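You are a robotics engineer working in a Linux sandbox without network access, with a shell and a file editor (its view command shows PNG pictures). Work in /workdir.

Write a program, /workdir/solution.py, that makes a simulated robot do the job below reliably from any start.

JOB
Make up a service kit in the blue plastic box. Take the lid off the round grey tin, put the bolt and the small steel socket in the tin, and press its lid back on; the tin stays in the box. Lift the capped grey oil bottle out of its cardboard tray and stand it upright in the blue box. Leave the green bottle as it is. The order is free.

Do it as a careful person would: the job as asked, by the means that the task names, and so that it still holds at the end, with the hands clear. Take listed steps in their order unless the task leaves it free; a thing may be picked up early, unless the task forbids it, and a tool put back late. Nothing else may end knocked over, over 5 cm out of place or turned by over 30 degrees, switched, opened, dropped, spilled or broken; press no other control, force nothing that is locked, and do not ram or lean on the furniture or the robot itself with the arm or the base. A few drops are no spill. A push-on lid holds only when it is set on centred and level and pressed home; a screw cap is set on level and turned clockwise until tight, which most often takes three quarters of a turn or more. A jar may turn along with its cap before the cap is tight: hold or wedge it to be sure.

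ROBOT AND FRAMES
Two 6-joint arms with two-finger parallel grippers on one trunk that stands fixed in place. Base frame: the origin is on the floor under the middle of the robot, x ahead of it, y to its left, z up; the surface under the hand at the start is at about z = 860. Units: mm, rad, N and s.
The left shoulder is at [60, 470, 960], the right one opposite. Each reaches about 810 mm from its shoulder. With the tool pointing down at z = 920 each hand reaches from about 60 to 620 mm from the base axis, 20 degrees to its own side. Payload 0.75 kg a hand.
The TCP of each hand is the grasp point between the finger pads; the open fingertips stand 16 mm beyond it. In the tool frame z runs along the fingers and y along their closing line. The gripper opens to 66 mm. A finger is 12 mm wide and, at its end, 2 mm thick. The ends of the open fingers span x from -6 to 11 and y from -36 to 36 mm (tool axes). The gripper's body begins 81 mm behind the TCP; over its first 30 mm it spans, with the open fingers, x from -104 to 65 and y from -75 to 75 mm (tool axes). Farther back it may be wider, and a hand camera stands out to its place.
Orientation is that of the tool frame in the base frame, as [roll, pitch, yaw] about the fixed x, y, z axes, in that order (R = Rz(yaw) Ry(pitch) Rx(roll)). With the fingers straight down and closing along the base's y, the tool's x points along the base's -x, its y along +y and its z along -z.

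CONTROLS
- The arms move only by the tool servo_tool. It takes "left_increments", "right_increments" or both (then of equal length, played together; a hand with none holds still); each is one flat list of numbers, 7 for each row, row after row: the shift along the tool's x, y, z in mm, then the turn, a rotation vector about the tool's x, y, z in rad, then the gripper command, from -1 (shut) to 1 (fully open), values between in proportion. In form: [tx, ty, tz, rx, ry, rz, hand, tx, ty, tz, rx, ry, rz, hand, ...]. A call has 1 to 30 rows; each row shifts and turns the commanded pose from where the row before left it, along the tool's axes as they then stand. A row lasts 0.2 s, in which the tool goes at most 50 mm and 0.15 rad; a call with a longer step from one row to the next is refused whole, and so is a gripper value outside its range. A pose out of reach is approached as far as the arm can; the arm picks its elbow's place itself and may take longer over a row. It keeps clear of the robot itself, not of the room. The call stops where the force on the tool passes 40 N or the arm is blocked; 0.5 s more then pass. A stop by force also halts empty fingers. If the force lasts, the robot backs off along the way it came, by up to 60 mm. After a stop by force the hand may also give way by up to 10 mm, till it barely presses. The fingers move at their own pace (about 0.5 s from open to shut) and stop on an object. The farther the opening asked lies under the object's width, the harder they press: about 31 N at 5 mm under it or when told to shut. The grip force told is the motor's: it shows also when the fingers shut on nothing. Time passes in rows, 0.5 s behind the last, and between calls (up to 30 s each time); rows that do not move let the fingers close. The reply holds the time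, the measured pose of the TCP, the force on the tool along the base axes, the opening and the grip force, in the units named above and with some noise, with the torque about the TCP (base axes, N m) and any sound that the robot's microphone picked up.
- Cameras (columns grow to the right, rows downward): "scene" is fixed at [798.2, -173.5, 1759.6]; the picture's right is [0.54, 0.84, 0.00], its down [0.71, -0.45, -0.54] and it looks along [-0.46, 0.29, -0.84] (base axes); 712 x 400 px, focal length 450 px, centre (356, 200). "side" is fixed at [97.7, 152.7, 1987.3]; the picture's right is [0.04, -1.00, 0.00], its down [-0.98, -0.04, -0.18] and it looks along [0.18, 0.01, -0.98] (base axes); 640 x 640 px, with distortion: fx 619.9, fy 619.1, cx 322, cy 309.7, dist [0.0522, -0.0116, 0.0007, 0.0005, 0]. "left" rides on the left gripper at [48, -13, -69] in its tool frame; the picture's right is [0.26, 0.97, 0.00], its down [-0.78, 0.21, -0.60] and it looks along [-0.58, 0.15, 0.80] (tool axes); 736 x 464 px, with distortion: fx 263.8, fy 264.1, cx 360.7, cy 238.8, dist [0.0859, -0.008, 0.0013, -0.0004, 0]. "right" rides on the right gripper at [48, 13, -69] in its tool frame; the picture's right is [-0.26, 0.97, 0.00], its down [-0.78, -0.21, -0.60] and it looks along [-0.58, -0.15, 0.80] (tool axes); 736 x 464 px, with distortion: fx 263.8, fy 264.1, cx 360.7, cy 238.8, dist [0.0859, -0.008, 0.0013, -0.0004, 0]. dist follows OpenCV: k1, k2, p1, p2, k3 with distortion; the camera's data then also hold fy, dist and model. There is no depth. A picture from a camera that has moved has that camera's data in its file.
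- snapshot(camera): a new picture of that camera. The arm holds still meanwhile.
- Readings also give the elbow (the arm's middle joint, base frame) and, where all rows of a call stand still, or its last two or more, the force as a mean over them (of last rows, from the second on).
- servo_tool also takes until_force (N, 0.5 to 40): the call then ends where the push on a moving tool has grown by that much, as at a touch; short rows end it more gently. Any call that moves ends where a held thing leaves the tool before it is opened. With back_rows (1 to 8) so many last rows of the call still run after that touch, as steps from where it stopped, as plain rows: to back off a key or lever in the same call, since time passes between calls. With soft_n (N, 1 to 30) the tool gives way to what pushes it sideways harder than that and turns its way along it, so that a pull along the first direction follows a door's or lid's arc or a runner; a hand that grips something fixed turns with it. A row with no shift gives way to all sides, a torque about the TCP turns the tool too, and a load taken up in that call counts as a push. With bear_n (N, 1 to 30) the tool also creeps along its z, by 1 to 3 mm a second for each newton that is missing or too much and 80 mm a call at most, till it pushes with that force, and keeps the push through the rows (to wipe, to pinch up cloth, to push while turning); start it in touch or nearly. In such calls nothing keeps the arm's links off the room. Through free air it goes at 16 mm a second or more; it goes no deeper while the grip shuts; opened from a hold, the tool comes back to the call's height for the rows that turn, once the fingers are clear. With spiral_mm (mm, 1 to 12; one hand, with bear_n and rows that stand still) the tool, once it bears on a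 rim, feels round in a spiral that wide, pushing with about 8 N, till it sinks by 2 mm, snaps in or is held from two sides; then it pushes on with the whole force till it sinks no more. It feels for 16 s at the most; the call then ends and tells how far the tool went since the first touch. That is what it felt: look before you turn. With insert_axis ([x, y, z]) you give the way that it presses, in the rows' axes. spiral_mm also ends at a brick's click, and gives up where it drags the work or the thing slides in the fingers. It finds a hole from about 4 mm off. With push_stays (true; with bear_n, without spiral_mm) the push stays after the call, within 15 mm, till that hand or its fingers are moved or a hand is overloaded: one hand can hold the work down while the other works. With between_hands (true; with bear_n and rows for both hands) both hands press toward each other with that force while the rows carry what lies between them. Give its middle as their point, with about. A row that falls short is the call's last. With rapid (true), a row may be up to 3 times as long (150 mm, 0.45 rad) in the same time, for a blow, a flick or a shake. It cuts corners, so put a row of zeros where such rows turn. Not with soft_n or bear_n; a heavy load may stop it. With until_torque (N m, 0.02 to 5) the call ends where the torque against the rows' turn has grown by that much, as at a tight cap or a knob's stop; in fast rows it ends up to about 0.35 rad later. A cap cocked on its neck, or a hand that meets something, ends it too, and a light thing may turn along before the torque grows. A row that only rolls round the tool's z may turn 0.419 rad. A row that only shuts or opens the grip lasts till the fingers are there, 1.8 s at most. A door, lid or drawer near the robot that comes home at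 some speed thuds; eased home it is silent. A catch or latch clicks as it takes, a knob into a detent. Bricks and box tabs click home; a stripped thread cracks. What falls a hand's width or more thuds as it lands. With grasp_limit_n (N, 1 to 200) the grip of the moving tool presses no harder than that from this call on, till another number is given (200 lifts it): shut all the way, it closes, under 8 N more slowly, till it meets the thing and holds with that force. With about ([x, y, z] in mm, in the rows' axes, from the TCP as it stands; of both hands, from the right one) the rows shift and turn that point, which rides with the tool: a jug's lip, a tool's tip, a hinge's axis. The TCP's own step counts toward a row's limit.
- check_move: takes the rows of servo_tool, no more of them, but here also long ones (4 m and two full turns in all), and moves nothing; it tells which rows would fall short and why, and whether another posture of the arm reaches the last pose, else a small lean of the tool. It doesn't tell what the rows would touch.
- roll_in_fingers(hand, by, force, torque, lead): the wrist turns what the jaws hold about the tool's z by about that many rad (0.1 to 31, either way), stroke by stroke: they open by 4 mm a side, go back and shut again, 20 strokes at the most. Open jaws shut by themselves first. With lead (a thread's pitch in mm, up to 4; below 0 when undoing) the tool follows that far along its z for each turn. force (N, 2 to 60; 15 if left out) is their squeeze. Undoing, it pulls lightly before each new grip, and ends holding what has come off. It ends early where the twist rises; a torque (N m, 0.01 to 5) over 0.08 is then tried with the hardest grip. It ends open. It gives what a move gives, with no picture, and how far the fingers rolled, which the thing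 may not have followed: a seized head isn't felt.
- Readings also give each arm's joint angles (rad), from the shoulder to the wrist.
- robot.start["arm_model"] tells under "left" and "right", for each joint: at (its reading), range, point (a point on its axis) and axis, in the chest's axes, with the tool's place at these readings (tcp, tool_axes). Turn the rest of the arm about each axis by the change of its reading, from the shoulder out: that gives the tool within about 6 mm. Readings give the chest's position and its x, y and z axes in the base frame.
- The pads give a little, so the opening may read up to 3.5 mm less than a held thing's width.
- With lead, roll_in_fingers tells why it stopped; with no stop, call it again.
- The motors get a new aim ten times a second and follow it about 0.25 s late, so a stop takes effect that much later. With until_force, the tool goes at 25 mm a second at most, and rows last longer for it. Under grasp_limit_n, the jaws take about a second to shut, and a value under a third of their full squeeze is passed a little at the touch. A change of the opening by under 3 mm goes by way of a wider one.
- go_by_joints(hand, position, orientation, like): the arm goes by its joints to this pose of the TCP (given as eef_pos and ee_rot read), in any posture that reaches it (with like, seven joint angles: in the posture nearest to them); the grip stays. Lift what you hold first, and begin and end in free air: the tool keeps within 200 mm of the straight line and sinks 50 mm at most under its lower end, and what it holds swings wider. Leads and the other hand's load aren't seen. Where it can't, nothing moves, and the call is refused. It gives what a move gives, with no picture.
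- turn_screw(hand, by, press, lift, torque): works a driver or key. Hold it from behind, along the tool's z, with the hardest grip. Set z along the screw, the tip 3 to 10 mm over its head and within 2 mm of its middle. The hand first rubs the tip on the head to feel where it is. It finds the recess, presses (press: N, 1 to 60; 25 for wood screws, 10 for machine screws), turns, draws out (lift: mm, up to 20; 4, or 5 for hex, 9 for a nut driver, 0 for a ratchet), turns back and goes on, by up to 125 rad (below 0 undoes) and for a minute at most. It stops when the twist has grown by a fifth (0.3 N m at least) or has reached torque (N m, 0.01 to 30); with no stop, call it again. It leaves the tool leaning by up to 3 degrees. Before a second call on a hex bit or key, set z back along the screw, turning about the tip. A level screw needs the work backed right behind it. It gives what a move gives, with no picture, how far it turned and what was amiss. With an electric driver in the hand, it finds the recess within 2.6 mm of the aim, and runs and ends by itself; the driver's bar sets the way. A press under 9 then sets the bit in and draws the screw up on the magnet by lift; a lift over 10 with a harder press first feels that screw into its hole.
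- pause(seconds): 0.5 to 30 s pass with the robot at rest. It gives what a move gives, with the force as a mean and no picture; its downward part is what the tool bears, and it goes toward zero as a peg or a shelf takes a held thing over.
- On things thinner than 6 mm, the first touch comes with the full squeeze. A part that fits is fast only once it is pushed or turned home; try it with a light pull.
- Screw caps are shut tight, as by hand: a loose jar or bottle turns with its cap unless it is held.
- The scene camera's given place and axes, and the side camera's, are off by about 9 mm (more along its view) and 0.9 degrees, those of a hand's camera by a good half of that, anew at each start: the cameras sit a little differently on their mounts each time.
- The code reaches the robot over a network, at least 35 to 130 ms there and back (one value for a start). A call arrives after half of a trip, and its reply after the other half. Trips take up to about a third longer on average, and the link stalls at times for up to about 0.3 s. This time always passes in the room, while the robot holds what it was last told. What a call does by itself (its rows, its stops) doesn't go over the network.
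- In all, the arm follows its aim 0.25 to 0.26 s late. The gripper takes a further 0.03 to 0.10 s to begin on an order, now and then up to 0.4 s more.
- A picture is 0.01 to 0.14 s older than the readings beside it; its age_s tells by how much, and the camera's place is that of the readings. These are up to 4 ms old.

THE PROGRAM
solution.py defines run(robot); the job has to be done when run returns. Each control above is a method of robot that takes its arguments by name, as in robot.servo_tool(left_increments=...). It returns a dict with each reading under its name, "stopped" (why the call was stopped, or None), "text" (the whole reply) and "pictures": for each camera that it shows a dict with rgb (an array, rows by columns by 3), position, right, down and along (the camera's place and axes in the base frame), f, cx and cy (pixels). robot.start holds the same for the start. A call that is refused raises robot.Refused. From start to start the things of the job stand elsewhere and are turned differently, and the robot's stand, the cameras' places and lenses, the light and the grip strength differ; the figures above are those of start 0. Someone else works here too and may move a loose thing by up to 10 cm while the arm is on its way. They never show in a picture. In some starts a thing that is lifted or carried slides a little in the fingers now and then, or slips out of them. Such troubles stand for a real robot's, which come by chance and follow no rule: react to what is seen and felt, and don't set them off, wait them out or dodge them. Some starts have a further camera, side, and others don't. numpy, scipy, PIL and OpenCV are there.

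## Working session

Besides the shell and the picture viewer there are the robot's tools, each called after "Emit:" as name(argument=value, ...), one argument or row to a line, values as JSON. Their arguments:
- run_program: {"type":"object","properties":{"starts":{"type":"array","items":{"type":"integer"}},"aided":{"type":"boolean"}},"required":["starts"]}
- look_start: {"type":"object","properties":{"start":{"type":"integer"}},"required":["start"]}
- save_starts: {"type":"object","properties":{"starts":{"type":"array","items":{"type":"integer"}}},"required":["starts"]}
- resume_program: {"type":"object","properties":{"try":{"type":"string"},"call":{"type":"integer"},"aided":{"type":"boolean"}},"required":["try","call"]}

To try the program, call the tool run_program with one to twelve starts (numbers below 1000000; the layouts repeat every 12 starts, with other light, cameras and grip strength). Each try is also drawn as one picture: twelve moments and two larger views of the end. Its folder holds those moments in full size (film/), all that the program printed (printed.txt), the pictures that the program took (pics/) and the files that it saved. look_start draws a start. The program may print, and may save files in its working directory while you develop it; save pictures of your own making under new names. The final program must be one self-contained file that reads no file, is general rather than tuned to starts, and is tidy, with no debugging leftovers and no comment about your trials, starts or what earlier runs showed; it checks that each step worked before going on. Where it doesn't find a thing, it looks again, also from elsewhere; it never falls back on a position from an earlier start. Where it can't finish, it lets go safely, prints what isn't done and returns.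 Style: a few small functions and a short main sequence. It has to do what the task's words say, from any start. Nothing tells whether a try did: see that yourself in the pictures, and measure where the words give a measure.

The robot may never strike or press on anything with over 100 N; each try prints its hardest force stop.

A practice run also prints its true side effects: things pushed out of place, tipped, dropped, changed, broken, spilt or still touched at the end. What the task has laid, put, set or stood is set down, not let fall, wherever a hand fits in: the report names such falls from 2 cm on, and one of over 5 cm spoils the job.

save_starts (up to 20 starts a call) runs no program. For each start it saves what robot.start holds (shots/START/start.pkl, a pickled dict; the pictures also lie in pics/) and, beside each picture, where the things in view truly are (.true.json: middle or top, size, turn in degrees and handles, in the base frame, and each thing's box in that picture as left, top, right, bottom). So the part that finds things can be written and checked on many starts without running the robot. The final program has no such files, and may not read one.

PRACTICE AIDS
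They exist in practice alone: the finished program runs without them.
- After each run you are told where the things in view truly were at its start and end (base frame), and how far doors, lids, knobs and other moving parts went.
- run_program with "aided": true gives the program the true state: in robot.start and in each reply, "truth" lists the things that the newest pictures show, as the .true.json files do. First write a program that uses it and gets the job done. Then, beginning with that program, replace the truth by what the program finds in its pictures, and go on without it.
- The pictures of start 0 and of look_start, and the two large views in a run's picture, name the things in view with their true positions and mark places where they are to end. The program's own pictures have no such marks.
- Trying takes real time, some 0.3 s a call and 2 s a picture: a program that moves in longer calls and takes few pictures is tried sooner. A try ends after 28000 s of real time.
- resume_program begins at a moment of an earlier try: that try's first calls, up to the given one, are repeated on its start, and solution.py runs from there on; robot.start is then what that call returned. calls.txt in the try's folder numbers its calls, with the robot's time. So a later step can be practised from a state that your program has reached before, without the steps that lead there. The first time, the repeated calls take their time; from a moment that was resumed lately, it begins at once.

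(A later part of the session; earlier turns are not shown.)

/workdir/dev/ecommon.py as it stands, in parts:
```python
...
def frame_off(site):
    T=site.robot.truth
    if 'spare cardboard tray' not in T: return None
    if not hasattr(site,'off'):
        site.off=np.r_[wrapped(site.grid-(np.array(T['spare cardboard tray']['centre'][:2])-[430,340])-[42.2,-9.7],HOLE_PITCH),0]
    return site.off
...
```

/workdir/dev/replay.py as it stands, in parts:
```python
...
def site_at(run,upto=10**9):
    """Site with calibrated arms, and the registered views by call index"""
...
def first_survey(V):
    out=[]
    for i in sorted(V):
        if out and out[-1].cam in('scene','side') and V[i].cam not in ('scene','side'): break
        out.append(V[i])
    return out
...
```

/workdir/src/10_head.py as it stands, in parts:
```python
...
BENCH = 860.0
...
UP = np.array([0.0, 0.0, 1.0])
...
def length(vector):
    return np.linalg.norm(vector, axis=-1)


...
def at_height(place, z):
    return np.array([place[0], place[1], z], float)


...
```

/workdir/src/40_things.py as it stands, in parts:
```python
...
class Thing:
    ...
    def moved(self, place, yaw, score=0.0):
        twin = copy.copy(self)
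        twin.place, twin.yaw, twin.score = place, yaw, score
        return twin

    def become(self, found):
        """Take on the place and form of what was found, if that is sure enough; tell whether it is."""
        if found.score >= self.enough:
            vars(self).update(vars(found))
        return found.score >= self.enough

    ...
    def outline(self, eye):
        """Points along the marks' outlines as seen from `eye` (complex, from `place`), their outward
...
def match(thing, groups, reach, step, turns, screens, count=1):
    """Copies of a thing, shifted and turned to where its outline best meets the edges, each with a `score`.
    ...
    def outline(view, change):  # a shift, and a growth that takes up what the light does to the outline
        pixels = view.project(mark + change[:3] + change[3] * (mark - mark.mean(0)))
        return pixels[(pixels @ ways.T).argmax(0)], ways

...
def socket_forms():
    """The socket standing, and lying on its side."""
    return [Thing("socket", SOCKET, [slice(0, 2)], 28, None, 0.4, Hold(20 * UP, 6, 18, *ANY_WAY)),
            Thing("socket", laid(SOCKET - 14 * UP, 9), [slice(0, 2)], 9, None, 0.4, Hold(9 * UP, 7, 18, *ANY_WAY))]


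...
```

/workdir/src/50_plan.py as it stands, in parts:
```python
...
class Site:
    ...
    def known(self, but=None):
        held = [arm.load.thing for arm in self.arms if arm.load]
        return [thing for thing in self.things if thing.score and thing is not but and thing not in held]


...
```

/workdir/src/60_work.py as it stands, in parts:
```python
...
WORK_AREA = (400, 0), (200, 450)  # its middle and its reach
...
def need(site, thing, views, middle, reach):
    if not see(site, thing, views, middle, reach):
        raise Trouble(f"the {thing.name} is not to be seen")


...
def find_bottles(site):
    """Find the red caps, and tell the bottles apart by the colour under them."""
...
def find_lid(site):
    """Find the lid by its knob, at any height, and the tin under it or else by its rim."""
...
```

```bash
cd /workdir && cat > dev/r11.py <<'E'
exec(open('/workdir/dev/replay.py').read())
import glob,time
def log(*a): pass
cv2.setNumThreads(1)
def cands(thing,views,screens):
    guess, overhead = thing.moved(at_height(WORK_AREA[0], thing.place[2]), thing.yaw), 1e6 * UP
    radius = np.abs(guess.outline(overhead)[0]); step = max(1.5, radius.min() / 25)
    swing = 1.5 * step / radius.max() * (np.ptp(radius) > 1); span = np.pi * len(thing.marks)
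    turns = np.arange(0, span, swing) - span / 2 if swing else [0.0]
    groups = [(view.place, [view]) for view in views]
    return [match(r, groups, 16, step / 3, np.unique(np.linspace(-swing, swing, 7)), screens)[0] for r in match(guess, [(overhead, views)], WORK_AREA[1], step, turns, screens, 5)]
runs=[d.split('/')[-1] for d in sorted(glob.glob('/workdir/runs/025*'))+sorted(glob.glob('/workdir/runs/018*'))+sorted(glob.glob('/workdir/runs/017*'))][int(sys.argv[1])::2]
for run in runs:
    site,V,R=site_at(run,32); views=first_survey(V); site.views=views
    need(site,site.box,views,*WORK_AREA); need(site,site.tray,views,(430,200),(130,400)); find_bottles(site); find_lid(site)
    T=views[0].truth; off=frame_off(site); out=[]
    site.bolt.become(site.bolt.moved(at_height(np.array(T['bolt']['centre'])+off,BENCH),np.radians(T['bolt']['yaw']),1))
    for mask in (0,1):
        vs=[copy.copy(v) for v in views]
        if mask:
            for v in vs: v.clear=v.clear*(cv2.erode(v.rgb.min(2),np.ones((3,3),np.uint8))<250).view(np.uint8)
        for vv in (vs,[v for v in vs if v.cam!='side']):
            o=[]
            for name,forms in (('bolt',[site.bolt]),('socket',socket_forms())):
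                t=np.array(T[name]['centre'])+off; C=[c for f in forms for c in cands(f,vv,site.known(site.bolt if name=='bolt' else site.socket))]
                near=lambda c:length((c.place-t)[:2])
                o.append('%.2f/%.2f'%(max([c.score for c in C if near(c)<4 and c.height!=9] or [0]),max([c.score for c in C if near(c)>25] or [0])))
            out.append(' '.join(o))
    print(run,' | '.join(out),flush=True)
E
(OMP_NUM_THREADS=1 python3 dev/r11.py 0 > v/r11a.txt 2>&1 & OMP_NUM_THREADS=1 python3 dev/r11.py 1 > v/r11b.txt 2>&1; wait); cat v/r11a.txt v/r11b.txt
```

```text
025_start112 0.61/0.19 0.55/0.21 | 0.60/0.22 0.54/0.31 | 0.61/0.19 0.55/0.21 | 0.60/0.22 0.54/0.31
025_start2014 0.42/0.27 0.65/0.36 | 0.40/0.28 0.64/0.37 | 0.42/0.27 0.65/0.37 | 0.40/0.28 0.64/0.38
025_start2024 0.52/0.12 0.45/0.31 | 0.52/0.24 0.49/0.25 | 0.52/0.20 0.58/0.31 | 0.52/0.32 0.57/0.25
018_start101 0.39/0.22 0.59/0.22 | 0.29/0.24 0.60/0.23 | 0.40/0.23 0.59/0.22 | 0.30/0.24 0.60/0.23
018_start103 0.49/0.25 0.49/0.28 | 0.49/0.26 0.46/0.28 | 0.49/0.25 0.49/0.28 | 0.49/0.26 0.46/0.28
018_start106 0.33/0.23 0.64/0.23 | 0.31/0.25 0.67/0.26 | 0.33/0.23 0.64/0.23 | 0.31/0.25 0.67/0.26
018_start109 0.43/0.21 0.64/0.30 | 0.47/0.24 0.67/0.37 | 0.44/0.21 0.65/0.30 | 0.47/0.24 0.67/0.37
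018_start111 0.44/0.19 0.54/0.18 | 0.40/0.12 0.55/0.24 | 0.44/0.19 0.59/0.24 | 0.41/0.12 0.56/0.24
018_start36 0.43/0.15 0.43/0.23 | 0.36/0.16 0.43/0.20 | 0.43/0.15 0.55/0.19 | 0.38/0.16 0.54/0.20
017_start24 0.38/0.21 0.47/0.20 | 0.32/0.22 0.45/0.24 | 0.38/0.21 0.49/0.20 | 0.33/0.21 0.47/0.24
017_start30 0.41/0.24 0.48/0.20 | 0.41/0.25 0.48/0.22 | 0.41/0.24 0.50/0.20 | 0.41/0.25 0.48/0.22
017_start33 0.43/0.22 0.49/0.35 | 0.48/0.13 0.52/0.24 | 0.44/0.22 0.61/0.35 | 0.48/0.13 0.68/0.24
025_start1202 0.34/0.22 0.36/0.28 | 0.30/0.24 0.29/0.34 | 0.38/0.16 0.66/0.28 | 0.34/0.24 0.56/0.39
025_start2017 0.43/0.23 0.60/0.33 | 0.44/0.23 0.64/0.34 | 0.44/0.26 0.60/0.32 | 0.45/0.25 0.64/0.34
025_start2039 0.48/0.27 0.50/0.36 | 0.47/0.24 0.58/0.36 | 0.48/0.27 0.62/0.36 | 0.47/0.25 0.74/0.37
018_start102 0.47/0.21 0.41/0.18 | 0.43/0.10 0.40/0.24 | 0.47/0.21 0.41/0.18 | 0.43/0.10 0.40/0.24
018_start104 0.48/0.20 0.52/0.23 | 0.48/0.18 0.51/0.28 | 0.48/0.20 0.54/0.25 | 0.49/0.18 0.53/0.28
018_start107 0.50/0.25 0.56/0.28 | 0.48/0.28 0.63/0.27 | 0.50/0.25 0.56/0.28 | 0.48/0.28 0.63/0.27
018_start110 0.50/0.26 0.48/0.19 | 0.52/0.12 0.50/0.22 | 0.50/0.26 0.48/0.19 | 0.52/0.12 0.50/0.23
018_start112 0.59/0.19 0.51/0.27 | 0.58/0.21 0.49/0.37 | 0.59/0.19 0.51/0.27 | 0.58/0.21 0.49/0.37
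018_start48 0.43/0.19 0.51/0.18 | 0.40/0.24 0.51/0.21 | 0.43/0.19 0.51/0.18 | 0.40/0.24 0.51/0.21
017_start29 0.47/0.22 0.51/0.19 | 0.46/0.25 0.52/0.24 | 0.47/0.22 0.51/0.19 | 0.46/0.25 0.52/0.24
017_start32 0.46/0.21 0.57/0.19 | 0.45/0.21 0.60/0.18 | 0.46/0.21 0.57/0.19 | 0.45/0.21 0.60/0.18
017_start35 0.50/0.24 0.57/0.32 | 0.49/0.20 0.61/0.23 | 0.50/0.24 0.57/0.32 | 0.49/0.20 0.61/0.23
```

```bash
cd /workdir && ls dev src && cat src/20_view.py && cat src/40_things.py
```

```text
dev:
a1.py
a2.py
base.py
c1.py
c2.py
c3.py
c4.py
c5.py
cam.py
data.py
devlog.py
dry.py
e1.py
e2.py
e3.py
e4.py
e5.py
e6.py
e7.py
e8.py
ecommon.py
err.pkl
err.py
err2.py
err3.py
final.sh
final_v1.py
fing.py
holes.py
inject.py
lay.py
lg.sh
mk.sh
mont.py
mounts.pkl
none.py
p1.py
p2.py
p3.py
q1.py
q2.py
q3.py
q4.py
r1.py
r10.py
r11.py
r2.py
r3.py
r4.py
r5.py
r6.py
r7.py
r8.py
r9.py
replay.py
resume.py
s1.py
s2.py
s3.py
set.pkl
settle_stats.py
show.py
sum.sh
survey_only.py
t1.py

src:
10_head.py
20_view.py
30_arm.py
40_things.py
50_plan.py
60_work.py

# ---------------------------------------------------------------- pictures

class View:
    """A picture with the place, axes and lens of its camera."""

    def __init__(self, picture):
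        self.rgb = np.ascontiguousarray(picture["rgb"][..., :3], np.uint8)
        self.place = np.array(picture["position"], float)
        self.axes = turn(rotvec(np.transpose([picture[k] for k in ("right", "down", "along")])))
        self.focal = np.array([picture["f"], picture.get("fy", picture["f"])], float)
        self.centre = np.array([picture["cx"], picture["cy"]], float)
        self.lens = np.array(picture.get("dist", np.zeros(5)), float)
        self.grey = cv2.cvtColor(self.rgb, cv2.COLOR_RGB2GRAY).astype(np.float32)
        self.nodes = np.zeros((0, 3))  # the bench's holes that it shows
        brightness = cv2.blur(self.rgb.max(2), (3, 3))
        dark = brightness < 0.3 * np.percentile(brightness, 95)
        _, labels, sizes, _ = cv2.connectedComponentsWithStats(dark.view(np.uint8))
        black = (labels > 0) & (sizes[labels, cv2.CC_STAT_AREA] > 2000)
        self.clear = cv2.erode((~black).view(np.uint8), np.ones((7, 7), np.uint8))  # not hidden by the robot

    def project(self, points):
        local = (points - self.place) @ self.axes
        x, y = (local[..., i] / np.maximum(local[..., 2], 1e-3) for i in (0, 1))
        k1, k2, p1, p2, k3 = self.lens
        r2 = np.minimum(x * x + y * y, 4)
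        gain = 1 + r2 * (k1 + r2 * (k2 + r2 * k3)) + 2 * (p1 * y.clip(-2, 2) + p2 * x.clip(-2, 2))
        return np.stack([x * gain + p2 * r2, y * gain + p1 * r2], -1) * self.focal + self.centre

    def rays(self, pixels):
        flat = ((np.asarray(pixels, float) - self.centre) / self.focal).reshape(-1, 1, 2)
        flat = cv2.undistortPointsIter(flat, np.eye(3), self.lens, None, None, (3, 20, 1e-8))[:, 0]
        return unit(np.c_[flat, np.ones(len(flat))]) @ self.axes.T

    def on_level(self, pixels, z):
        """Where the rays of these pixels meet the level z."""
        rays = self.rays(pixels)
        return self.place + rays * ((z - self.place[2]) / np.minimum(rays[:, 2], -1e-3))[:, None]


def sample(image, pixels, outside=np.nan):
    return ndimage.map_coordinates(image, [pixels[..., 1], pixels[..., 0]], order=1, cval=outside)


def find_holes(view):
    """The pixels of the small round dark spots on the bench."""
    grey = cv2.GaussianBlur(view.grey, (0, 0), 0.7)
    ground = cv2.morphologyEx(grey, cv2.MORPH_CLOSE, np.ones((31, 31), np.uint8))
    shade = grey / np.maximum(ground, 1)
    labels, _ = ndimage.label((shade < 0.66) & (ground > 60))
    holes = []
    for index, (rows, columns) in enumerate(ndimage.find_objects(labels), 1):
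        y, x = np.nonzero(labels[rows, columns] == index)
        around = shade[max(rows.start - 3, 0):rows.stop + 3, max(columns.start - 3, 0):columns.stop + 3]
        if not 2 < len(x) < 900 or around.shape != (y.max() + 7, x.max() + 7):
            continue
        if min(around[[0, -1]].min(), around[:, [0, -1]].min()) < 0.7:
            continue
        pixel = np.average([x, y], 1, 1 - around[y + 3, x + 3]) + [columns.start, rows.start]
        spot = view.on_level(pixel + [[0, 0], [1, 0], [0, 1]], BENCH)[:, :2]
        scale = spot[1:] - spot[0]
        narrow, wide = 4 * np.sqrt(np.linalg.eigvalsh(scale.T @ (np.cov(x, y) + np.eye(2) / 12) @ scale))
        if 3 < narrow and wide < min(11, 1.8 * narrow):
            holes.append(pixel)
    return np.reshape(holes, (-1, 2))


def guess_grid(view, holes, swing):
    """Lay the holes on the bench, turning the camera by up to `swing` so that they form a grid.

    Gives their places, and the place of one node of that grid.
    """
    tilt = np.arange(-swing, swing + 1e-3, 0.0105)
    turns = Rotation.from_rotvec(lattice(tilt, tilt, tilt).reshape(-1, 3)).as_matrix()
    rays = view.rays(holes) @ turns.transpose(0, 2, 1)
    spots = view.place[:2] + rays[..., :2] * (BENCH - view.place[2]) / np.minimum(rays[..., 2:], -0.05)
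    waves = np.exp(2j * np.pi * spots / HOLE_PITCH).sum(1)
    best = np.abs(waves).sum(1).argmax()
    return spots[best], np.angle(waves[best]) * HOLE_PITCH / (2 * np.pi)


def robust_update(misses, mean, cov, noise, start=None):
    """Bayes update of a Gaussian by the residuals `misses(x)`, of which some may be outliers.

    Gives the new mean and covariance, and the residuals that are left.
    """
    x = mean if start is None else start
    prior = np.linalg.inv(cov)
    for width in noise * np.array([30, 10, 4, 2, 2]):
        miss, jacobian = slopes(misses, x, 1e-3 * np.sqrt(np.diag(cov)))
        weight = 1 / (1 + (miss * miss).sum(1) / width ** 2) ** 2 / (width / 2) ** 2
        information = prior + np.einsum("n,nki,nkj->ij", weight, jacobian, jacobian)
        pull = prior @ (mean - x) - np.einsum("n,nki,nk->i", weight, jacobian, miss)
        x = x + np.linalg.solve(information, pull)
    return x, np.linalg.inv(information), length(misses(x))


def align(posed, errors, doubt, grid, swing=0.0):
    """Learn a camera's errors from the bench's holes in its picture, `posed(errors)`.

    Gives the errors, their covariance and a node of the grid; all as before if the holes do not fit.
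    """
    view, lost = posed(errors), not errors.any()
    holes, needed = find_holes(view), 6 if lost else 1
    if len(holes) < needed:
        return errors, doubt, grid
    spots, node = guess_grid(view, holes, swing) if lost else (view.on_level(holes, BENCH)[:, :2], grid)
    off = wrapped(spots - node, HOLE_PITCH)
    anchor = node if grid is None else grid
    near = length(off) < 22
    nodes = np.c_[spots - off + wrapped(anchor - node, HOLE_PITCH), np.full(len(off), BENCH)][near]
    if near.any():
        better, surer, left = robust_update(lambda e: posed(e).project(nodes) - holes[near],
                                            errors, doubt, 0.6 if lost else 0.3)
        view.holes = (left < 1).sum(), len(holes)  # DEV
        if (left < 1).sum() >= max(needed, len(left) / 2):
            view.nodes = nodes[left < 1]
            return better, surer, anchor
    return errors, doubt, grid


def fixed_view(picture, grid):
    """The view of a fixed camera, with its pose corrected."""
    view = View(picture)
    place, axes = view.place, view.axes

    def posed(errors):
        view.place, view.axes = place + errors[:3], turn(errors[3:]) @ axes
        return view

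    return posed(align(posed, np.zeros(6), np.diag(np.repeat([10, 0.015], 3) ** 2), grid)[0])


def fit_outline(looks, outline, guess, spread, reaches):
    """Move a shape till its outline lies where each look's image falls most steeply.

    `looks` are (view, image) pairs; `outline(view, x)` gives pixels and outward normals.
    Gives the shape's parameters and the share of its visible outline that was met.
    """
    x = guess = np.array(guess, float)
    for reach in reaches:
        steps = np.arange(-reach - 1, reach + 1.1, 0.25)
        edges = []
        for view, image in looks:
            pixels, normals = outline(view, x)
            profile = sample(image, pixels[:, None] + steps[:, None] * normals[:, None])
            fall = np.nan_to_num(profile[:, :-8] - profile[:, 8:])
            clear = fall.max(1) > max(0.25 * np.percentile(fall.max(1), 80), 1e-3)
            edge = pixels + normals * steps[4 + fall.argmax(1), None]
            edges.append((view, edge[clear], normals[clear], clear, np.isfinite(profile).all(1).sum()))

        def misses(x):
            return np.concatenate([((outline(view, x)[0][clear] - edge) * normals).sum(1, keepdims=True)
                                   for view, edge, normals, clear, _ in edges])

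        x, _, left = robust_update(misses, guess, np.diag(np.square(spread)), max(0.4, reach / 8), x)
    return x, (left < 1).sum() / max(sum(e[-1] for e in edges), 30)


# ---------------------------------------------------------------- things

def contrast(rgb, more, less):
    """How far one colour channel outshines another, from -1 to 1."""
    more, less = rgb[..., more].astype(np.float32), rgb[..., less].astype(np.float32)
    return (more - less) / (more + less + 20)


def ramp(value, low, high):
    return np.clip((value - low) / (high - low), 0, 1)


def blue(rgb):
    return ramp(contrast(rgb, 2, 0), 0.12, 0.34)


def red(rgb):
    return ramp(contrast(rgb, 0, 1), 0.2, 0.4)


def green(rgb):
    return ramp(np.minimum(contrast(rgb, 1, 0), contrast(rgb, 1, 2)), 0.08, 0.2)


def brown(rgb):
    return ramp(contrast(rgb, 0, 2), 0.1, 0.24) * (1 - red(rgb)) * (1 - green(rgb))


def rings(*sections):
    """A shape as level rings of points, each ring (height, half length, half width, corner radius)."""
    way = np.array([toward(angle) for angle in (np.arange(32) + 0.5) * np.pi / 16])
    return np.array([np.sign(way) * [a - r, b - r, 0] + r * way + z * UP for z, a, b, r in sections])


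def lathe(*sections):
    """A round shape from its (height, radius) sections."""
    return rings(*[(z, r, r, r) for z, r in sections])


def laid(shape, height):
    """A shape laid along x, with its axis at this height."""
    return shape[..., [2, 0, 1]] + height * UP


def facets(shape):
    """The four-sided facets between a shape's rings."""
    ahead = np.roll(shape, 1, 1)
    return np.stack([shape[:-1], ahead[:-1], ahead[1:], shape[1:]], 2).reshape(-1, 4, 3)


def skin(shape):
    """Points a few millimetres apart all over a shape's facets."""
    points = []
    for a, b, c, d in facets(shape):
        shares = [np.linspace(0, 1, 2 + int(length(side) / 6)) for side in (c - d, d - a)]
        u, v = lattice(*shares).reshape(-1, 2).T
        points.append(a + np.outer(u, b - a) + np.outer(v, d - a) + np.outer(u * v, a - b + c - d))
    points = np.vstack(points)
    return points[np.unique(np.round(points / 3), axis=0, return_index=True)[1]]


class Thing:
    """A thing that stands at `place`, turned by `yaw`.

    It is found by its marks: runs of its rings, whose outline is sought `height` above its foot.
    With a `tint` they are patches of that colour; without, they are bare metal.
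    """

    def __init__(self, name, shape, marks, height, tint, enough, hold=None, foot=BENCH):
        self.name, self.shape, self.skin, self.enough, self.hold = name, shape, skin(shape), enough, hold
        self.marks, self.height, self.tint = [shape[run].reshape(-1, 3) for run in marks], height, tint
        self.radius = length(shape[..., :2]).max()
        self.place, self.yaw, self.score = foot * UP, 0.0, 0.0

    def moved(self, place, yaw, score=0.0):
        twin = copy.copy(self)
        twin.place, twin.yaw, twin.score = place, yaw, score
        return twin

    def become(self, found):
        """Take on the place and form of what was found, if that is sure enough; tell whether it is."""
        if found.score >= self.enough:
            vars(self).update(vars(found))
        return found.score >= self.enough

    def covers(self, points, margin=0.0):
        """Whether points lie over the rectangle round the thing."""
        local = (points - self.place) @ turn(self.yaw * UP)
        return (np.abs(local) < self.shape.max((0, 1)) + margin)[..., :2].all(-1)

    def posed(self, points):
        return self.place + points @ turn(self.yaw * UP).T

    def outline(self, eye):
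        """Points along the marks' outlines as seen from `eye` (complex, from `place`), their outward
        normals, and for each the side that it belongs to: four to a mark."""
        points, normals, sides = [], [], []
        for mark in self.marks:
            flat = (cast(self.posed(mark), eye, self.place[2] + self.height) - self.place)[:, :2]
            corners = cv2.convexHull(flat.astype(np.float32))[:, 0] @ [1, 1j]
            corners = np.append(corners, corners[0])
            way = np.r_[0, np.cumsum(np.abs(np.diff(corners)))]
            stops = np.linspace(0, way[-1], int(np.clip(way[-1] / 2.5, 28, 64)), endpoint=False) + 0.3
            here, ahead = np.interp([stops, stops + 0.1], way, corners)
            points.append(here)
            normals.append(-1j * (ahead - here) / np.abs(ahead - here))
            sides.append(4 * len(sides) + np.round((np.angle(normals[-1]) - self.yaw) * 2 / np.pi).astype(int) % 4)
        return np.concatenate(points), np.concatenate(normals), np.concatenate(sides)


def cast(points, eye, z):
    """Where points seem to lie on the level z, as seen from `eye`."""
    rays = points - eye
    return eye + rays * (z - eye[2]) / np.minimum(rays[..., 2:], -20)


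def level_cells(middle, reach, step, z):
    counts = (np.broadcast_to(reach, 2) / step).astype(int)
    return lattice(*[m + step * np.arange(-n, n + 1) for m, n in zip(middle, counts)], [z])[:, :, 0]


def level_picture(view, cells, screens):
    """What a view shows at level cells, and where neither the robot nor the screens hide them."""
    pixels = view.project(cells).astype(np.float32)
    corner, step = cells[0, 0], cells[1, 0, 0] - cells[0, 0, 0]
    hidden = np.zeros(cells.shape[:2], np.uint8)
    for thing in screens:
        walls = thing.posed(facets(thing.shape))
        walls = np.maximum(walls[walls[..., 2].max(1) > corner[2] + 3], [-np.inf, -np.inf, corner[2]])
        for shadow in (cast(walls, view.place, corner[2]) - corner) / step:
            cv2.fillConvexPoly(hidden, shadow[:, 1::-1].astype(np.int32), 1)
    hidden = cv2.dilate(hidden, np.ones((1 + 2 * int(4 / step),) * 2, np.uint8))
    return (cv2.remap(view.rgb, pixels, None, cv2.INTER_LINEAR, borderMode=cv2.BORDER_REPLICATE),
            cv2.remap(view.clear, pixels, None, cv2.INTER_NEAREST) > hidden)


def edge_fields(views, tint, cells, screens):
    """Each view's share of the edges at level cells, as complex numbers that add up to 1 at most.

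    They point out of a tint's patch. Without a tint their angle is doubled, so that both ways agree.
    """
    step = cells[1, 0, 0] - cells[0, 0, 0]
    blur = max(1, 1.2 / step) if tint else max(0.7, 0.6 / step)
    fields, total = [], 0.1
    for view in views:
        rgb, seen = level_picture(view, cells, screens)
        image = tint(rgb) if tint else np.log(rgb.mean(2, np.float32) + 25)
        along_x, along_y = np.gradient(cv2.GaussianBlur(image, (0, 0), blur))
        fall = -(along_x + 1j * along_y) * 2.5 * blur
        weight = (seen * (view.focal[0] / length(cells - view.place)) ** 2).astype(np.float32)
        fields.append(weight * (fall if tint else fall ** 2 / (np.abs(fall) ** 2 + 0.01)))
        total = total + weight
    return [(field / total).astype(np.complex64) for field in fields]


def match(thing, groups, reach, step, turns, screens, count=1):
    """Copies of a thing, shifted and turned to where its outline best meets the edges, each with a `score`.

    `groups` are (eye, views): the outline as seen from each eye is sought in those views.
    """
    outlines = [thing.outline(eye) for eye, _ in groups]
    pad = int(min(max(np.abs(points).max() for points, _, _ in outlines), 300) / step) + 2
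    cells = level_cells(thing.place, np.add(reach, pad * step), step, thing.place[2] + thing.height)
    shares = iter(edge_fields([view for _, views in groups for view in views], thing.tint, cells, screens))
    fields = [sum(next(shares) for _ in views) for _, views in groups]
    weights = np.bincount(np.concatenate([sides for _, _, sides in outlines]))
    rows, columns = np.subtract(cells.shape[:2], 2 * pad)
    scores, angles = np.zeros((2, rows, columns), np.float32)
    for angle in turns:
        met = np.zeros((len(weights), rows, columns), np.float32)
        for field, (points, normals, sides) in zip(fields, outlines):
            ways = (normals * np.exp(1j * angle)).conj() ** (1 if thing.tint else 2) / np.bincount(sides)[sides]
            for point, way, side in zip(points * np.exp(1j * angle) / step, ways, sides):
                i, j = pad + round(point.real), pad + round(point.imag)
                if abs(point) < pad - 1:
                    met[side] += (complex(way) * field[i:i + rows, j:j + columns]).real
        score = np.average(np.sqrt(np.maximum(met, 0)), 0, weights) ** 2
        angles[score > scores] = angle
        scores = np.maximum(scores, score)
    peaks = np.argsort(-scores * (scores == ndimage.maximum_filter(scores, 7)), None)[:count]
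    return [thing.moved(cells[pad + i, pad + j] - thing.height * UP, thing.yaw + angles[i, j], scores[i, j])
            for i, j in zip(*np.unravel_index(peaks, scores.shape))]


def spot(thing, views, middle, reach, screens=(), turning=1.0):
    """A copy of the thing where the views best show it: within reach of `middle`, and that share of all its turns."""
    guess, overhead = thing.moved(at_height(middle, thing.place[2]), thing.yaw), 1e6 * UP
    radius = np.abs(guess.outline(overhead)[0])
    step = max(1.5, radius.min() / 25)
    swing = 1.5 * step / radius.max() * (np.ptp(radius) > 1)
    span = turning * np.pi * len(thing.marks)
    turns = np.arange(0, span, swing) - span / 2 if swing else [0.0]
    groups = [(view.place, [view]) for view in views]
    return max((match(rough, groups, 16, step / 3, np.unique(np.linspace(-swing, swing, 7)), screens)[0]
                for rough in match(guess, [(overhead, views)], reach, step, turns, screens, 4)),
               key=lambda found: found.score)


def refined(thing, views):
    """A copy of a tinted thing, shifted in height too till its mark fits the views."""
    ways = np.array([toward(angle)[:2] for angle in np.arange(40) * np.pi / 20])
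    mark = thing.posed(thing.marks[0])

    def outline(view, change):  # a shift, and a growth that takes up what the light does to the outline
        pixels = view.project(mark + change[:3] + change[3] * (mark - mark.mean(0)))
        return pixels[(pixels @ ways.T).argmax(0)], ways

    looks = [(view, thing.tint(view.rgb)) for view in views]
    change, share = fit_outline(looks, outline, np.zeros(4), [8, 8, 8, 0.1], (14, 7, 4, 2))
    return thing.moved(thing.place + change[:3], thing.yaw, share)


def tint_at(views, tint, points):
    """How much of a tint the views show at each of these points, as a mean over the views."""
    return np.mean([sample(tint(view.rgb), view.project(points), 0) for view in views], 0)


def bare_spots(views, screens):
    """Places on the bench, each with the radius that is bare round it."""
    cells = level_cells((380, 0), (260, 480), 2, BENCH)
    edges = np.abs(sum(edge_fields(views, None, cells, screens)))
    labels, _ = ndimage.label(edges > 0.2, np.ones((3, 3)))
    taken = (labels > 0) & (np.bincount(labels.ravel())[labels] > 90)
    bench = np.zeros(edges.shape, np.uint8)
    holes = (np.vstack([view.nodes for view in views]) - cells[0, 0])[:, 1::-1] / 2
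    cv2.fillConvexPoly(bench, cv2.convexHull(holes.astype(np.int32)), 1)
    seen = np.any([level_picture(view, cells, screens)[1] for view in views], 0)
    bare = ndimage.binary_dilation(bench, iterations=13) & seen & ~taken
    room = 2 * ndimage.distance_transform_edt(np.pad(bare, 1))[1:-1, 1:-1]
    return cells[::3, ::3].reshape(-1, 3), room[::3, ::3].ravel()


def covered_area(tin, view):
    """How much of the smooth floor of the open tin is covered by things, in square mm."""
    cells = level_cells(tin.place, 45, 1, tin.place[2] + 3)
    shade = np.log(sample(cv2.GaussianBlur(view.grey, (0, 0), 0.8), view.project(cells), 0) + 25)
    covered = ndimage.grey_closing(ndimage.morphological_gradient(shade, 3), 7) > 0.25
    for level in (cells, cast(cells, view.place, tin.place[2] + tin.height)):
        covered &= length((level - tin.place)[..., :2]) < 38
    return ndimage.binary_opening(covered, iterations=2).sum()


# Where the fingers take a thing: a point of it, how far the tips go beyond that point,
# the thing's width there, and how the hand may lean and slant.
Hold = collections.namedtuple("Hold", "point depth width leans slants")

BOX = rings((0, 135, 85, 12), (75, 142, 92, 12), (75, 149, 99, 18))
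TRAY = rings((0, 229.5, 103, 1), (52, 229.5, 103, 1), (52, 217, 100, 1))
BOTTLE = lathe((0, 60), (147, 60), (170, 46), (192, 17), (204, 19.5), (224, 19.5), (226, 17.5), (226, 1))  # in any turn
TIN = lathe((0, 43), (70, 43))
LID = lathe((0, 45.5), (16, 45.5), (26, 6), (35, 6), (37, 10.5), (40, 11), (44, 8), (44, 1))
BOLT = laid(lathe((-29, 1), (-29, 9.2), (-22.5, 9.2), (-22.5, 4.8), (29, 4.8)), 7.5)
SOCKET = lathe((0, 9), (28, 9), (28, 1))
ANY_WAY = np.linspace(-0.6, 0.6, 13), np.linspace(-0.2, 0.2, 5)
FLOOR = 4.0  # of the box, over the bench
SEAT = 56.0  # of the lid's edge, over the foot of the tin


def socket_forms():
    """The socket standing, and lying on its side."""
    return [Thing("socket", SOCKET, [slice(0, 2)], 28, None, 0.4, Hold(20 * UP, 6, 18, *ANY_WAY)),
            Thing("socket", laid(SOCKET - 14 * UP, 9), [slice(0, 2)], 9, None, 0.4, Hold(9 * UP, 7, 18, *ANY_WAY))]


def make_things():
    by_cap = Hold(215 * UP, 16, 38, np.linspace(0.8, 1.6, 9), [0])
    by_knob = Hold(39.5 * UP, 9, 21, np.linspace(0, 0.4, 5), [0])
    by_shank = Hold(np.array([-3, 0, 6.5]), 5, 10, *ANY_WAY)
    return [Thing("box", BOX, [slice(0, 3)], 75, blue, 0.08),
            Thing("tray", TRAY, [slice(2, 3)], 52, brown, 0.08),
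            Thing("oil bottle", BOTTLE, [slice(4, 7)], 220, red, 0.15, by_cap, BENCH + 3),
            Thing("green bottle", BOTTLE, [slice(4, 7)], 220, red, 0.15, None, BENCH + 3),
            Thing("tin", TIN, [slice(1, 2)], 70, None, 0.3, None, BENCH + FLOOR),
            Thing("lid", LID, [slice(4, 7)], 40, brown, 0.2, by_knob, BENCH + FLOOR + SEAT),
            Thing("bolt", BOLT, [slice(1, 3), slice(3, 5)], 7.5, None, 0.27, by_shank),
            socket_forms()[0]]
```

```bash
cd /workdir && cat src/10_head.py src/30_arm.py
```

```text
"""Make up the service kit: bolt and socket into the tin, lid back on, oil bottle into the box.

Each arm calibrates itself on the bench's grid of holes, so that pictures and moves share one
frame. Things are found by fitting their known shapes to the pictures. Units: mm, rad, N.
"""
import collections
import contextlib
import copy
import itertools

import cv2
import numpy as np
from scipy import ndimage
from scipy.spatial import cKDTree
from scipy.spatial.transform import Rotation

BENCH = 860.0
HOLE_PITCH = 101.6
UP = np.array([0.0, 0.0, 1.0])


class Trouble(Exception):
    """A step could not be done."""


class Stopped(Trouble):
    """The robot cut a move short."""


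# ---------------------------------------------------------------- geometry

def turn(vector):
    return cv2.Rodrigues(np.asarray(vector, float))[0]


def rotvec(matrix):
    return Rotation.from_matrix(matrix).as_rotvec()


def length(vector):
    return np.linalg.norm(vector, axis=-1)


def unit(vector):
    return vector / length(vector)[..., None]


def toward(angle):
    return np.array([np.cos(angle), np.sin(angle), 0.0])


def bearing(vector):
    return np.arctan2(vector[1], vector[0])


def wrapped(angle, period=2 * np.pi):
    return (angle + period / 2) % period - period / 2


def lattice(*axes):
    return np.stack(np.meshgrid(*axes, indexing="ij"), -1)


def at_height(place, z):
    return np.array([place[0], place[1], z], float)


def attitude(heading, lean=0.0, slant=0.0):
    """Tool axes: fingers down, camera facing `heading`, fingertips leaning that way and slanting sideways."""
    return turn(heading * UP) @ turn([slant, 0, 0]) @ turn([0, -lean, 0]) @ np.diag([-1.0, 1.0, -1.0])


def slopes(function, x, steps):
    """A function's value and its Jacobian by finite differences."""
    value = function(x)
    return value, np.stack([(function(x + d) - value) / d.sum() for d in np.diag(steps)], -1)


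# ---------------------------------------------------------------- arms

JOINTS = [0, 1, 3, 4, 5, 6]
MARGIN = np.array([0.1, 0.1, 0.35, 0.1, 0.08, 0.3])  # kept from the joints' stops
OPEN = 66.0
FINGERTIP = 16.0
FINGER_EDGE = np.array([[10.4, 11.0, -8], [5.7, 0.4, 16], [-4.5, 0.2, 16], [-12.2, 2.0, -8]])
PAD_MIDDLE = np.array([2.3, 0.0, 0.0])
PLAY = np.array([0.002, 0.015, 0.006, 0.0025, 0.004, 0.0025])  # how far friction holds each joint back
# An arm's errors: joint zeros, shift and tilt of its foot, shift of the pads, turn of the camera,
# and last a shift and a turn that hold for one picture only.
ARM_ERRORS = np.repeat([0.05, 12, 0.003, 1.2, 0.005, 0.6, 0.002], [6, 3, 3, 3, 3, 3, 3])
ARM_DRIFT = np.r_[0.025 * ARM_ERRORS[:12], np.zeros(6), ARM_ERRORS[18:]]


def finger_outline(view, mount):
    """The edges of the open fingers, for a camera shifted and turned on its mount (tool frame)."""
    shares = np.linspace(0.12, 0.88, 12)[:, None, None]
    sides = [(FINGER_EDGE + [0, OPEN / 2, 0]) * [1, side, 1] for side in (1, -1)]
    starts, ends = np.vstack([sides[0][:-1], sides[1][1:]]), np.vstack([sides[0][1:], sides[1][:-1]])
    here, ahead = (view.project(view.place + (starts + s * (ends - starts) - view.place - mount[:3])
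                                @ turn(mount[3:])).reshape(-1, 2) for s in (shares, shares + 0.01))
    return here, unit(ahead - here) @ [[0, 1], [-1, 0]]


def eased(span):
    """Shares of a way, row by row, that begin and end gently; `span` is its length in rows at full pace."""
    shares = np.linspace(0, 1, 2 + int(1.5 * span))[1:]
    return shares ** 2 * (3 - 2 * shares)


def arc(start, goal, pace):
    """Joint readings, row by row, evenly from one set to another; no row goes over `pace` mm."""
    span = np.abs(goal - start) @ [700, 700, 500, 320, 320, 320] / pace
    return list(start + np.outer(eased(span), goal - start))


class Arm:
    """One arm with its gripper and camera, moved by the true pose of the middle of its pads."""

    def __init__(self, site, side):
        robot, self.site, self.side = site.robot, site, side
        self.model = {key: np.array(value, float) for key, value in robot.start["arm_model"][side].items()}
        self.chest = np.array(robot.start["chest position"], float)
        self.shoulder = self.chest + self.model["point"][1]
        self.upright, self.stops = self.chain(np.zeros(6)), self.model["range"][JOINTS].T
        self.errors, self.doubt = np.zeros(len(ARM_ERRORS)), np.diag(ARM_ERRORS ** 2)
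        self.opening, self.load, self.sounds = OPEN, None, ""
        self.note(robot.start)
        self.aim, self.play, self.sag = self.read, np.zeros(6), np.zeros(6)
        view = View(robot.start["pictures"][side])
        self.stated_mount = (view.place - self.read[0]) @ self.read[1], self.read[1].T @ view.axes
        self.mount, self.mount_fit = self.stated_mount, 0.0

    def note(self, reply):
        def get(name):
            return np.array(reply[f"{self.side}_{name}"], float)

        self.read = get("eef_pos"), Rotation.from_euler("xyz", get("ee_rot")).as_matrix()
        self.force, self.width = get("wrist_force"), float(get("width"))
        self.joints = get("joint angles")[JOINTS]
        self.sounds += str(reply.get("heard") or "")

    # ---- kinematics

    def chain(self, joints):
        """The tool's place and axes at these joint angles, and each joint's place and axis."""
        axes, shift, pivots, hinges = np.eye(3), self.chest, [], []
        for index, angle in zip(JOINTS, joints):
            point, hinge = self.model["point"][index], unit(self.model["axis"][index])
            pivots.append(shift + axes @ point)
            hinges.append(axes @ hinge)
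            axes = axes @ turn(hinge * (angle - self.model["at"][index]))
            shift = pivots[-1] - axes @ point
        return (shift + axes @ self.model["tcp"], axes @ self.model["tool_axes"].T,
                np.array(pivots), np.array(hinges))

    def corrected(self, read, joints, errors):
        """The true pose that belongs to a pose as read."""
        place, axes = self.chain(joints)[:2]
        true_place, true_axes = self.chain(joints + errors[:6])[:2]
        tilt = turn(errors[9:12] + errors[21:24])
        axes = tilt @ true_axes @ axes.T @ read[1]
        place = read[0] + true_place - place + errors[6:9] + errors[18:21]
        place = place + np.cross(errors[9:12], place - self.shoulder)
        return place + axes @ (PAD_MIDDLE + errors[12:15]), axes

    @property
    def pose(self):
        return self.corrected(self.read, self.joints, self.errors)

    def plain_joints(self, place, axes):
        """The joint angles of a faultless arm for this pose, with the elbow up."""
        tool, _, pivots, hinges = self.upright
        upper, fore = length(pivots[[2, 4]] - pivots[[1, 2]])
        crook = np.arcsin((pivots[2] - pivots[1])[0] / upper)
        wrist = place - length(tool - pivots[4]) * axes[:, 2] - pivots[1]
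        bend = np.arccos(np.clip((wrist @ wrist - upper ** 2 - fore ** 2) / (2 * upper * fore), -1, 1))
        pitch = np.arctan2(length(wrist[:2]), wrist[2]) - np.arctan2(fore * np.sin(bend), upper + fore * np.cos(bend))
        hand = turn([0, -pitch - bend, 0]) @ turn(-bearing(wrist) * UP) @ axes
        roll = wrapped(bearing(hand[:, 2]), np.pi) * min(1, 10 * length(hand[:2, 2]))
        hand = turn(-roll * UP) @ hand
        nod, spin = np.arctan2(*hand[::2, 2]), np.arctan2(*hand[1, :2])
        return [bearing(wrist), pitch - crook, bend + crook, roll, nod, spin] * np.sign(hinges.sum(1))

    def solve(self, place, axes):
        """The joint readings that put the pads in this pose, as far as the joints' stops allow."""
        joints = self.plain_joints(place, axes) - self.errors[:6]
        now, now_axes = self.corrected(self.chain(joints)[:2], joints, self.errors)
        joints = self.plain_joints(2 * place - now, axes @ now_axes.T @ axes) - self.errors[:6]
        return joints.clip(*self.stops)

    def near_stop(self, joints):
        return (np.abs(joints - self.stops) < MARGIN).any()

    # ---- calibration

    def calibrate_mount(self, picture):
        """Find where the camera sits from how it sees the open fingers; the clearest sight of them counts."""
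        view = View(picture)
        view.place, view.axes = self.stated_mount
        dark = cv2.GaussianBlur(130 - np.minimum(view.rgb.max(2), 130).astype(np.float32), (0, 0), 0.8)

        def darkness_step(shift):
            pixels, normals = finger_outline(view, np.r_[shift, 0, 0, 0])
            return np.minimum(sample(dark, pixels - 3 * normals, 0) - sample(dark, pixels + 3 * normals, 0), 50).sum()

        span = np.arange(-22.0, 23, 2)
        shift = max(lattice(span, span[4:-4], np.arange(-24, 25, 3)).reshape(-1, 3), key=darkness_step)
        mount, share = fit_outline([(view, dark)], finger_outline, np.r_[shift, 0, 0, 0],
                                   [10] * 3 + [0.005] * 3, (8, 4, 2))
        log('   mount', self.side, round(share, 2), mount[:3])  # DEV
        if share > self.mount_fit:
            self.doubt += np.diag(ARM_ERRORS * length(view.place + mount[:3] - self.mount[0]) / 30) ** 2
            self.mount, self.mount_fit = (view.place + mount[:3], turn(mount[3:]) @ view.axes), share

    def register(self, picture):
        """Learn the arm's errors from the holes in a picture, and give it its true camera pose."""
        if self.mount_fit < 0.9 and self.width > OPEN - 2:
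            self.calibrate_mount(picture)
        view = View(picture)
        axes = view.axes @ self.stated_mount[1].T
        read = view.place - axes @ self.stated_mount[0], axes

        def posed(errors):
            place, axes = self.corrected(read, self.joints, errors)
            axes = axes @ turn(errors[15:18])
            view.place, view.axes = place + axes @ self.mount[0], axes @ self.mount[1]
            return view

        self.errors[18:] = self.doubt[18:] = self.doubt[:, 18:] = 0
        self.doubt += np.diag(ARM_DRIFT * np.repeat([1, 8 if self.load else 1], [18, 6])) ** 2
        self.errors, self.doubt, self.site.grid = align(posed, self.errors, self.doubt, self.site.grid, 0.175)
        return posed(self.errors)

    def look(self):
        return self.register(self.site.robot.snapshot(camera=self.side)["pictures"][self.side])

    # ---- motion

    def line(self, start, goal, pace):
        """Joint readings, row by row, along the straight line between two poses."""
        shift, twist = goal[0] - start[0], rotvec(goal[1] @ start[1].T)
        return [self.solve(start[0] + share * shift, turn(share * twist) @ start[1])
                for share in eased(max(length(shift), 320 * length(twist)) / pace)]

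    def send(self, aims):
        """Command these poses row by row, with the fingers at `opening`."""
        for first in range(0, len(aims), 30):
            batch = aims[first:first + 30]
            rows = [[*(place - before[0]) @ before[1], *rotvec(before[1].T @ axes), 2 * self.opening / OPEN - 1]
                    for before, (place, axes) in zip([self.aim, *batch], batch)]
            reply = self.site.robot.servo_tool(**{f"{self.side}_increments": np.ravel(rows).tolist()})
            self.aim = batch[-1]
            self.note(reply)
            if reply.get("heard") or reply["stopped"]: log('   heard', reply.get("heard"), reply["stopped"], reply["time_s"])  # DEV
            if reply["stopped"]:
                self.aim, self.play = self.read, np.zeros(6)
            if self.load and self.width < self.load.thing.hold.width / 2:
                thing, self.load = self.load.thing, None
                raise Trouble(f"the {thing.name} slipped out of the fingers")
            if reply["stopped"]:
                raise Stopped(f"the {self.side} arm {reply['stopped']}")

    def drive(self, way, free=True):
        """Steer through these joint readings, one to a row.

        The order leads each joint by its sag and by the play that its friction has to take up.
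        In `free` air, what the joints still lack at the end is put down to sag.
        """
        orders, play = [], self.play
        for before, joints in zip([self.joints, *way], way):
            play = np.clip(play + 20 * (joints - before), -PLAY, PLAY)
            orders.append(joints + self.sag + play)
        self.send([self.chain(order)[:2] for order in orders + orders[-1:]])
        lag = orders[-1] - self.joints
        self.play = np.clip(lag - self.sag, -PLAY, PLAY)
        self.sag = np.clip(lag - self.play, -0.08, 0.08) if free else self.sag

    def move(self, place, axes, pace=20, free=True):
        self.drive(self.line(self.pose, (place, axes), pace), free)

    def settle(self, place, axes, within=1.0):
        """Work off friction and sag till the hand is `within` so many mm of a pose, or something holds it back."""
        trail = []
        for _ in range(12):
            now, now_axes = self.pose
            miss = np.r_[place - now, 70 * rotvec(axes @ now_axes.T)]
            log('      settle', miss[:3], np.degrees(miss[3:] / 70), 1000 * self.sag)  # DEV
            trail.append(now)
            held_back = len(trail) > 2 and length(trail[-3:] - now).max() < 0.2 * length(miss[:3])
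            if held_back or length(miss[:3]) > 18 or length(miss.reshape(2, 3)).max() < within:
                break
            _, _, pivots, hinges = self.chain(self.joints)
            jacobian = np.c_[np.cross(hinges, now - pivots), 70 * hinges].T
            step = np.linalg.solve(jacobian.T @ jacobian + np.diag((3000 * PLAY) ** 2), jacobian.T @ miss)
            step[length(jacobian.T) * np.abs(step) < 0.3 * within] = 0
            self.drive(arc(self.joints, self.joints + step, 15))
        if length(place - self.pose[0]) > 5:
            raise Trouble(f"the {self.side} hand did not get to where it was sent")

    def grip(self, opening):
        if opening != self.opening:
            self.opening = opening
            self.send([self.aim] * 4)
```

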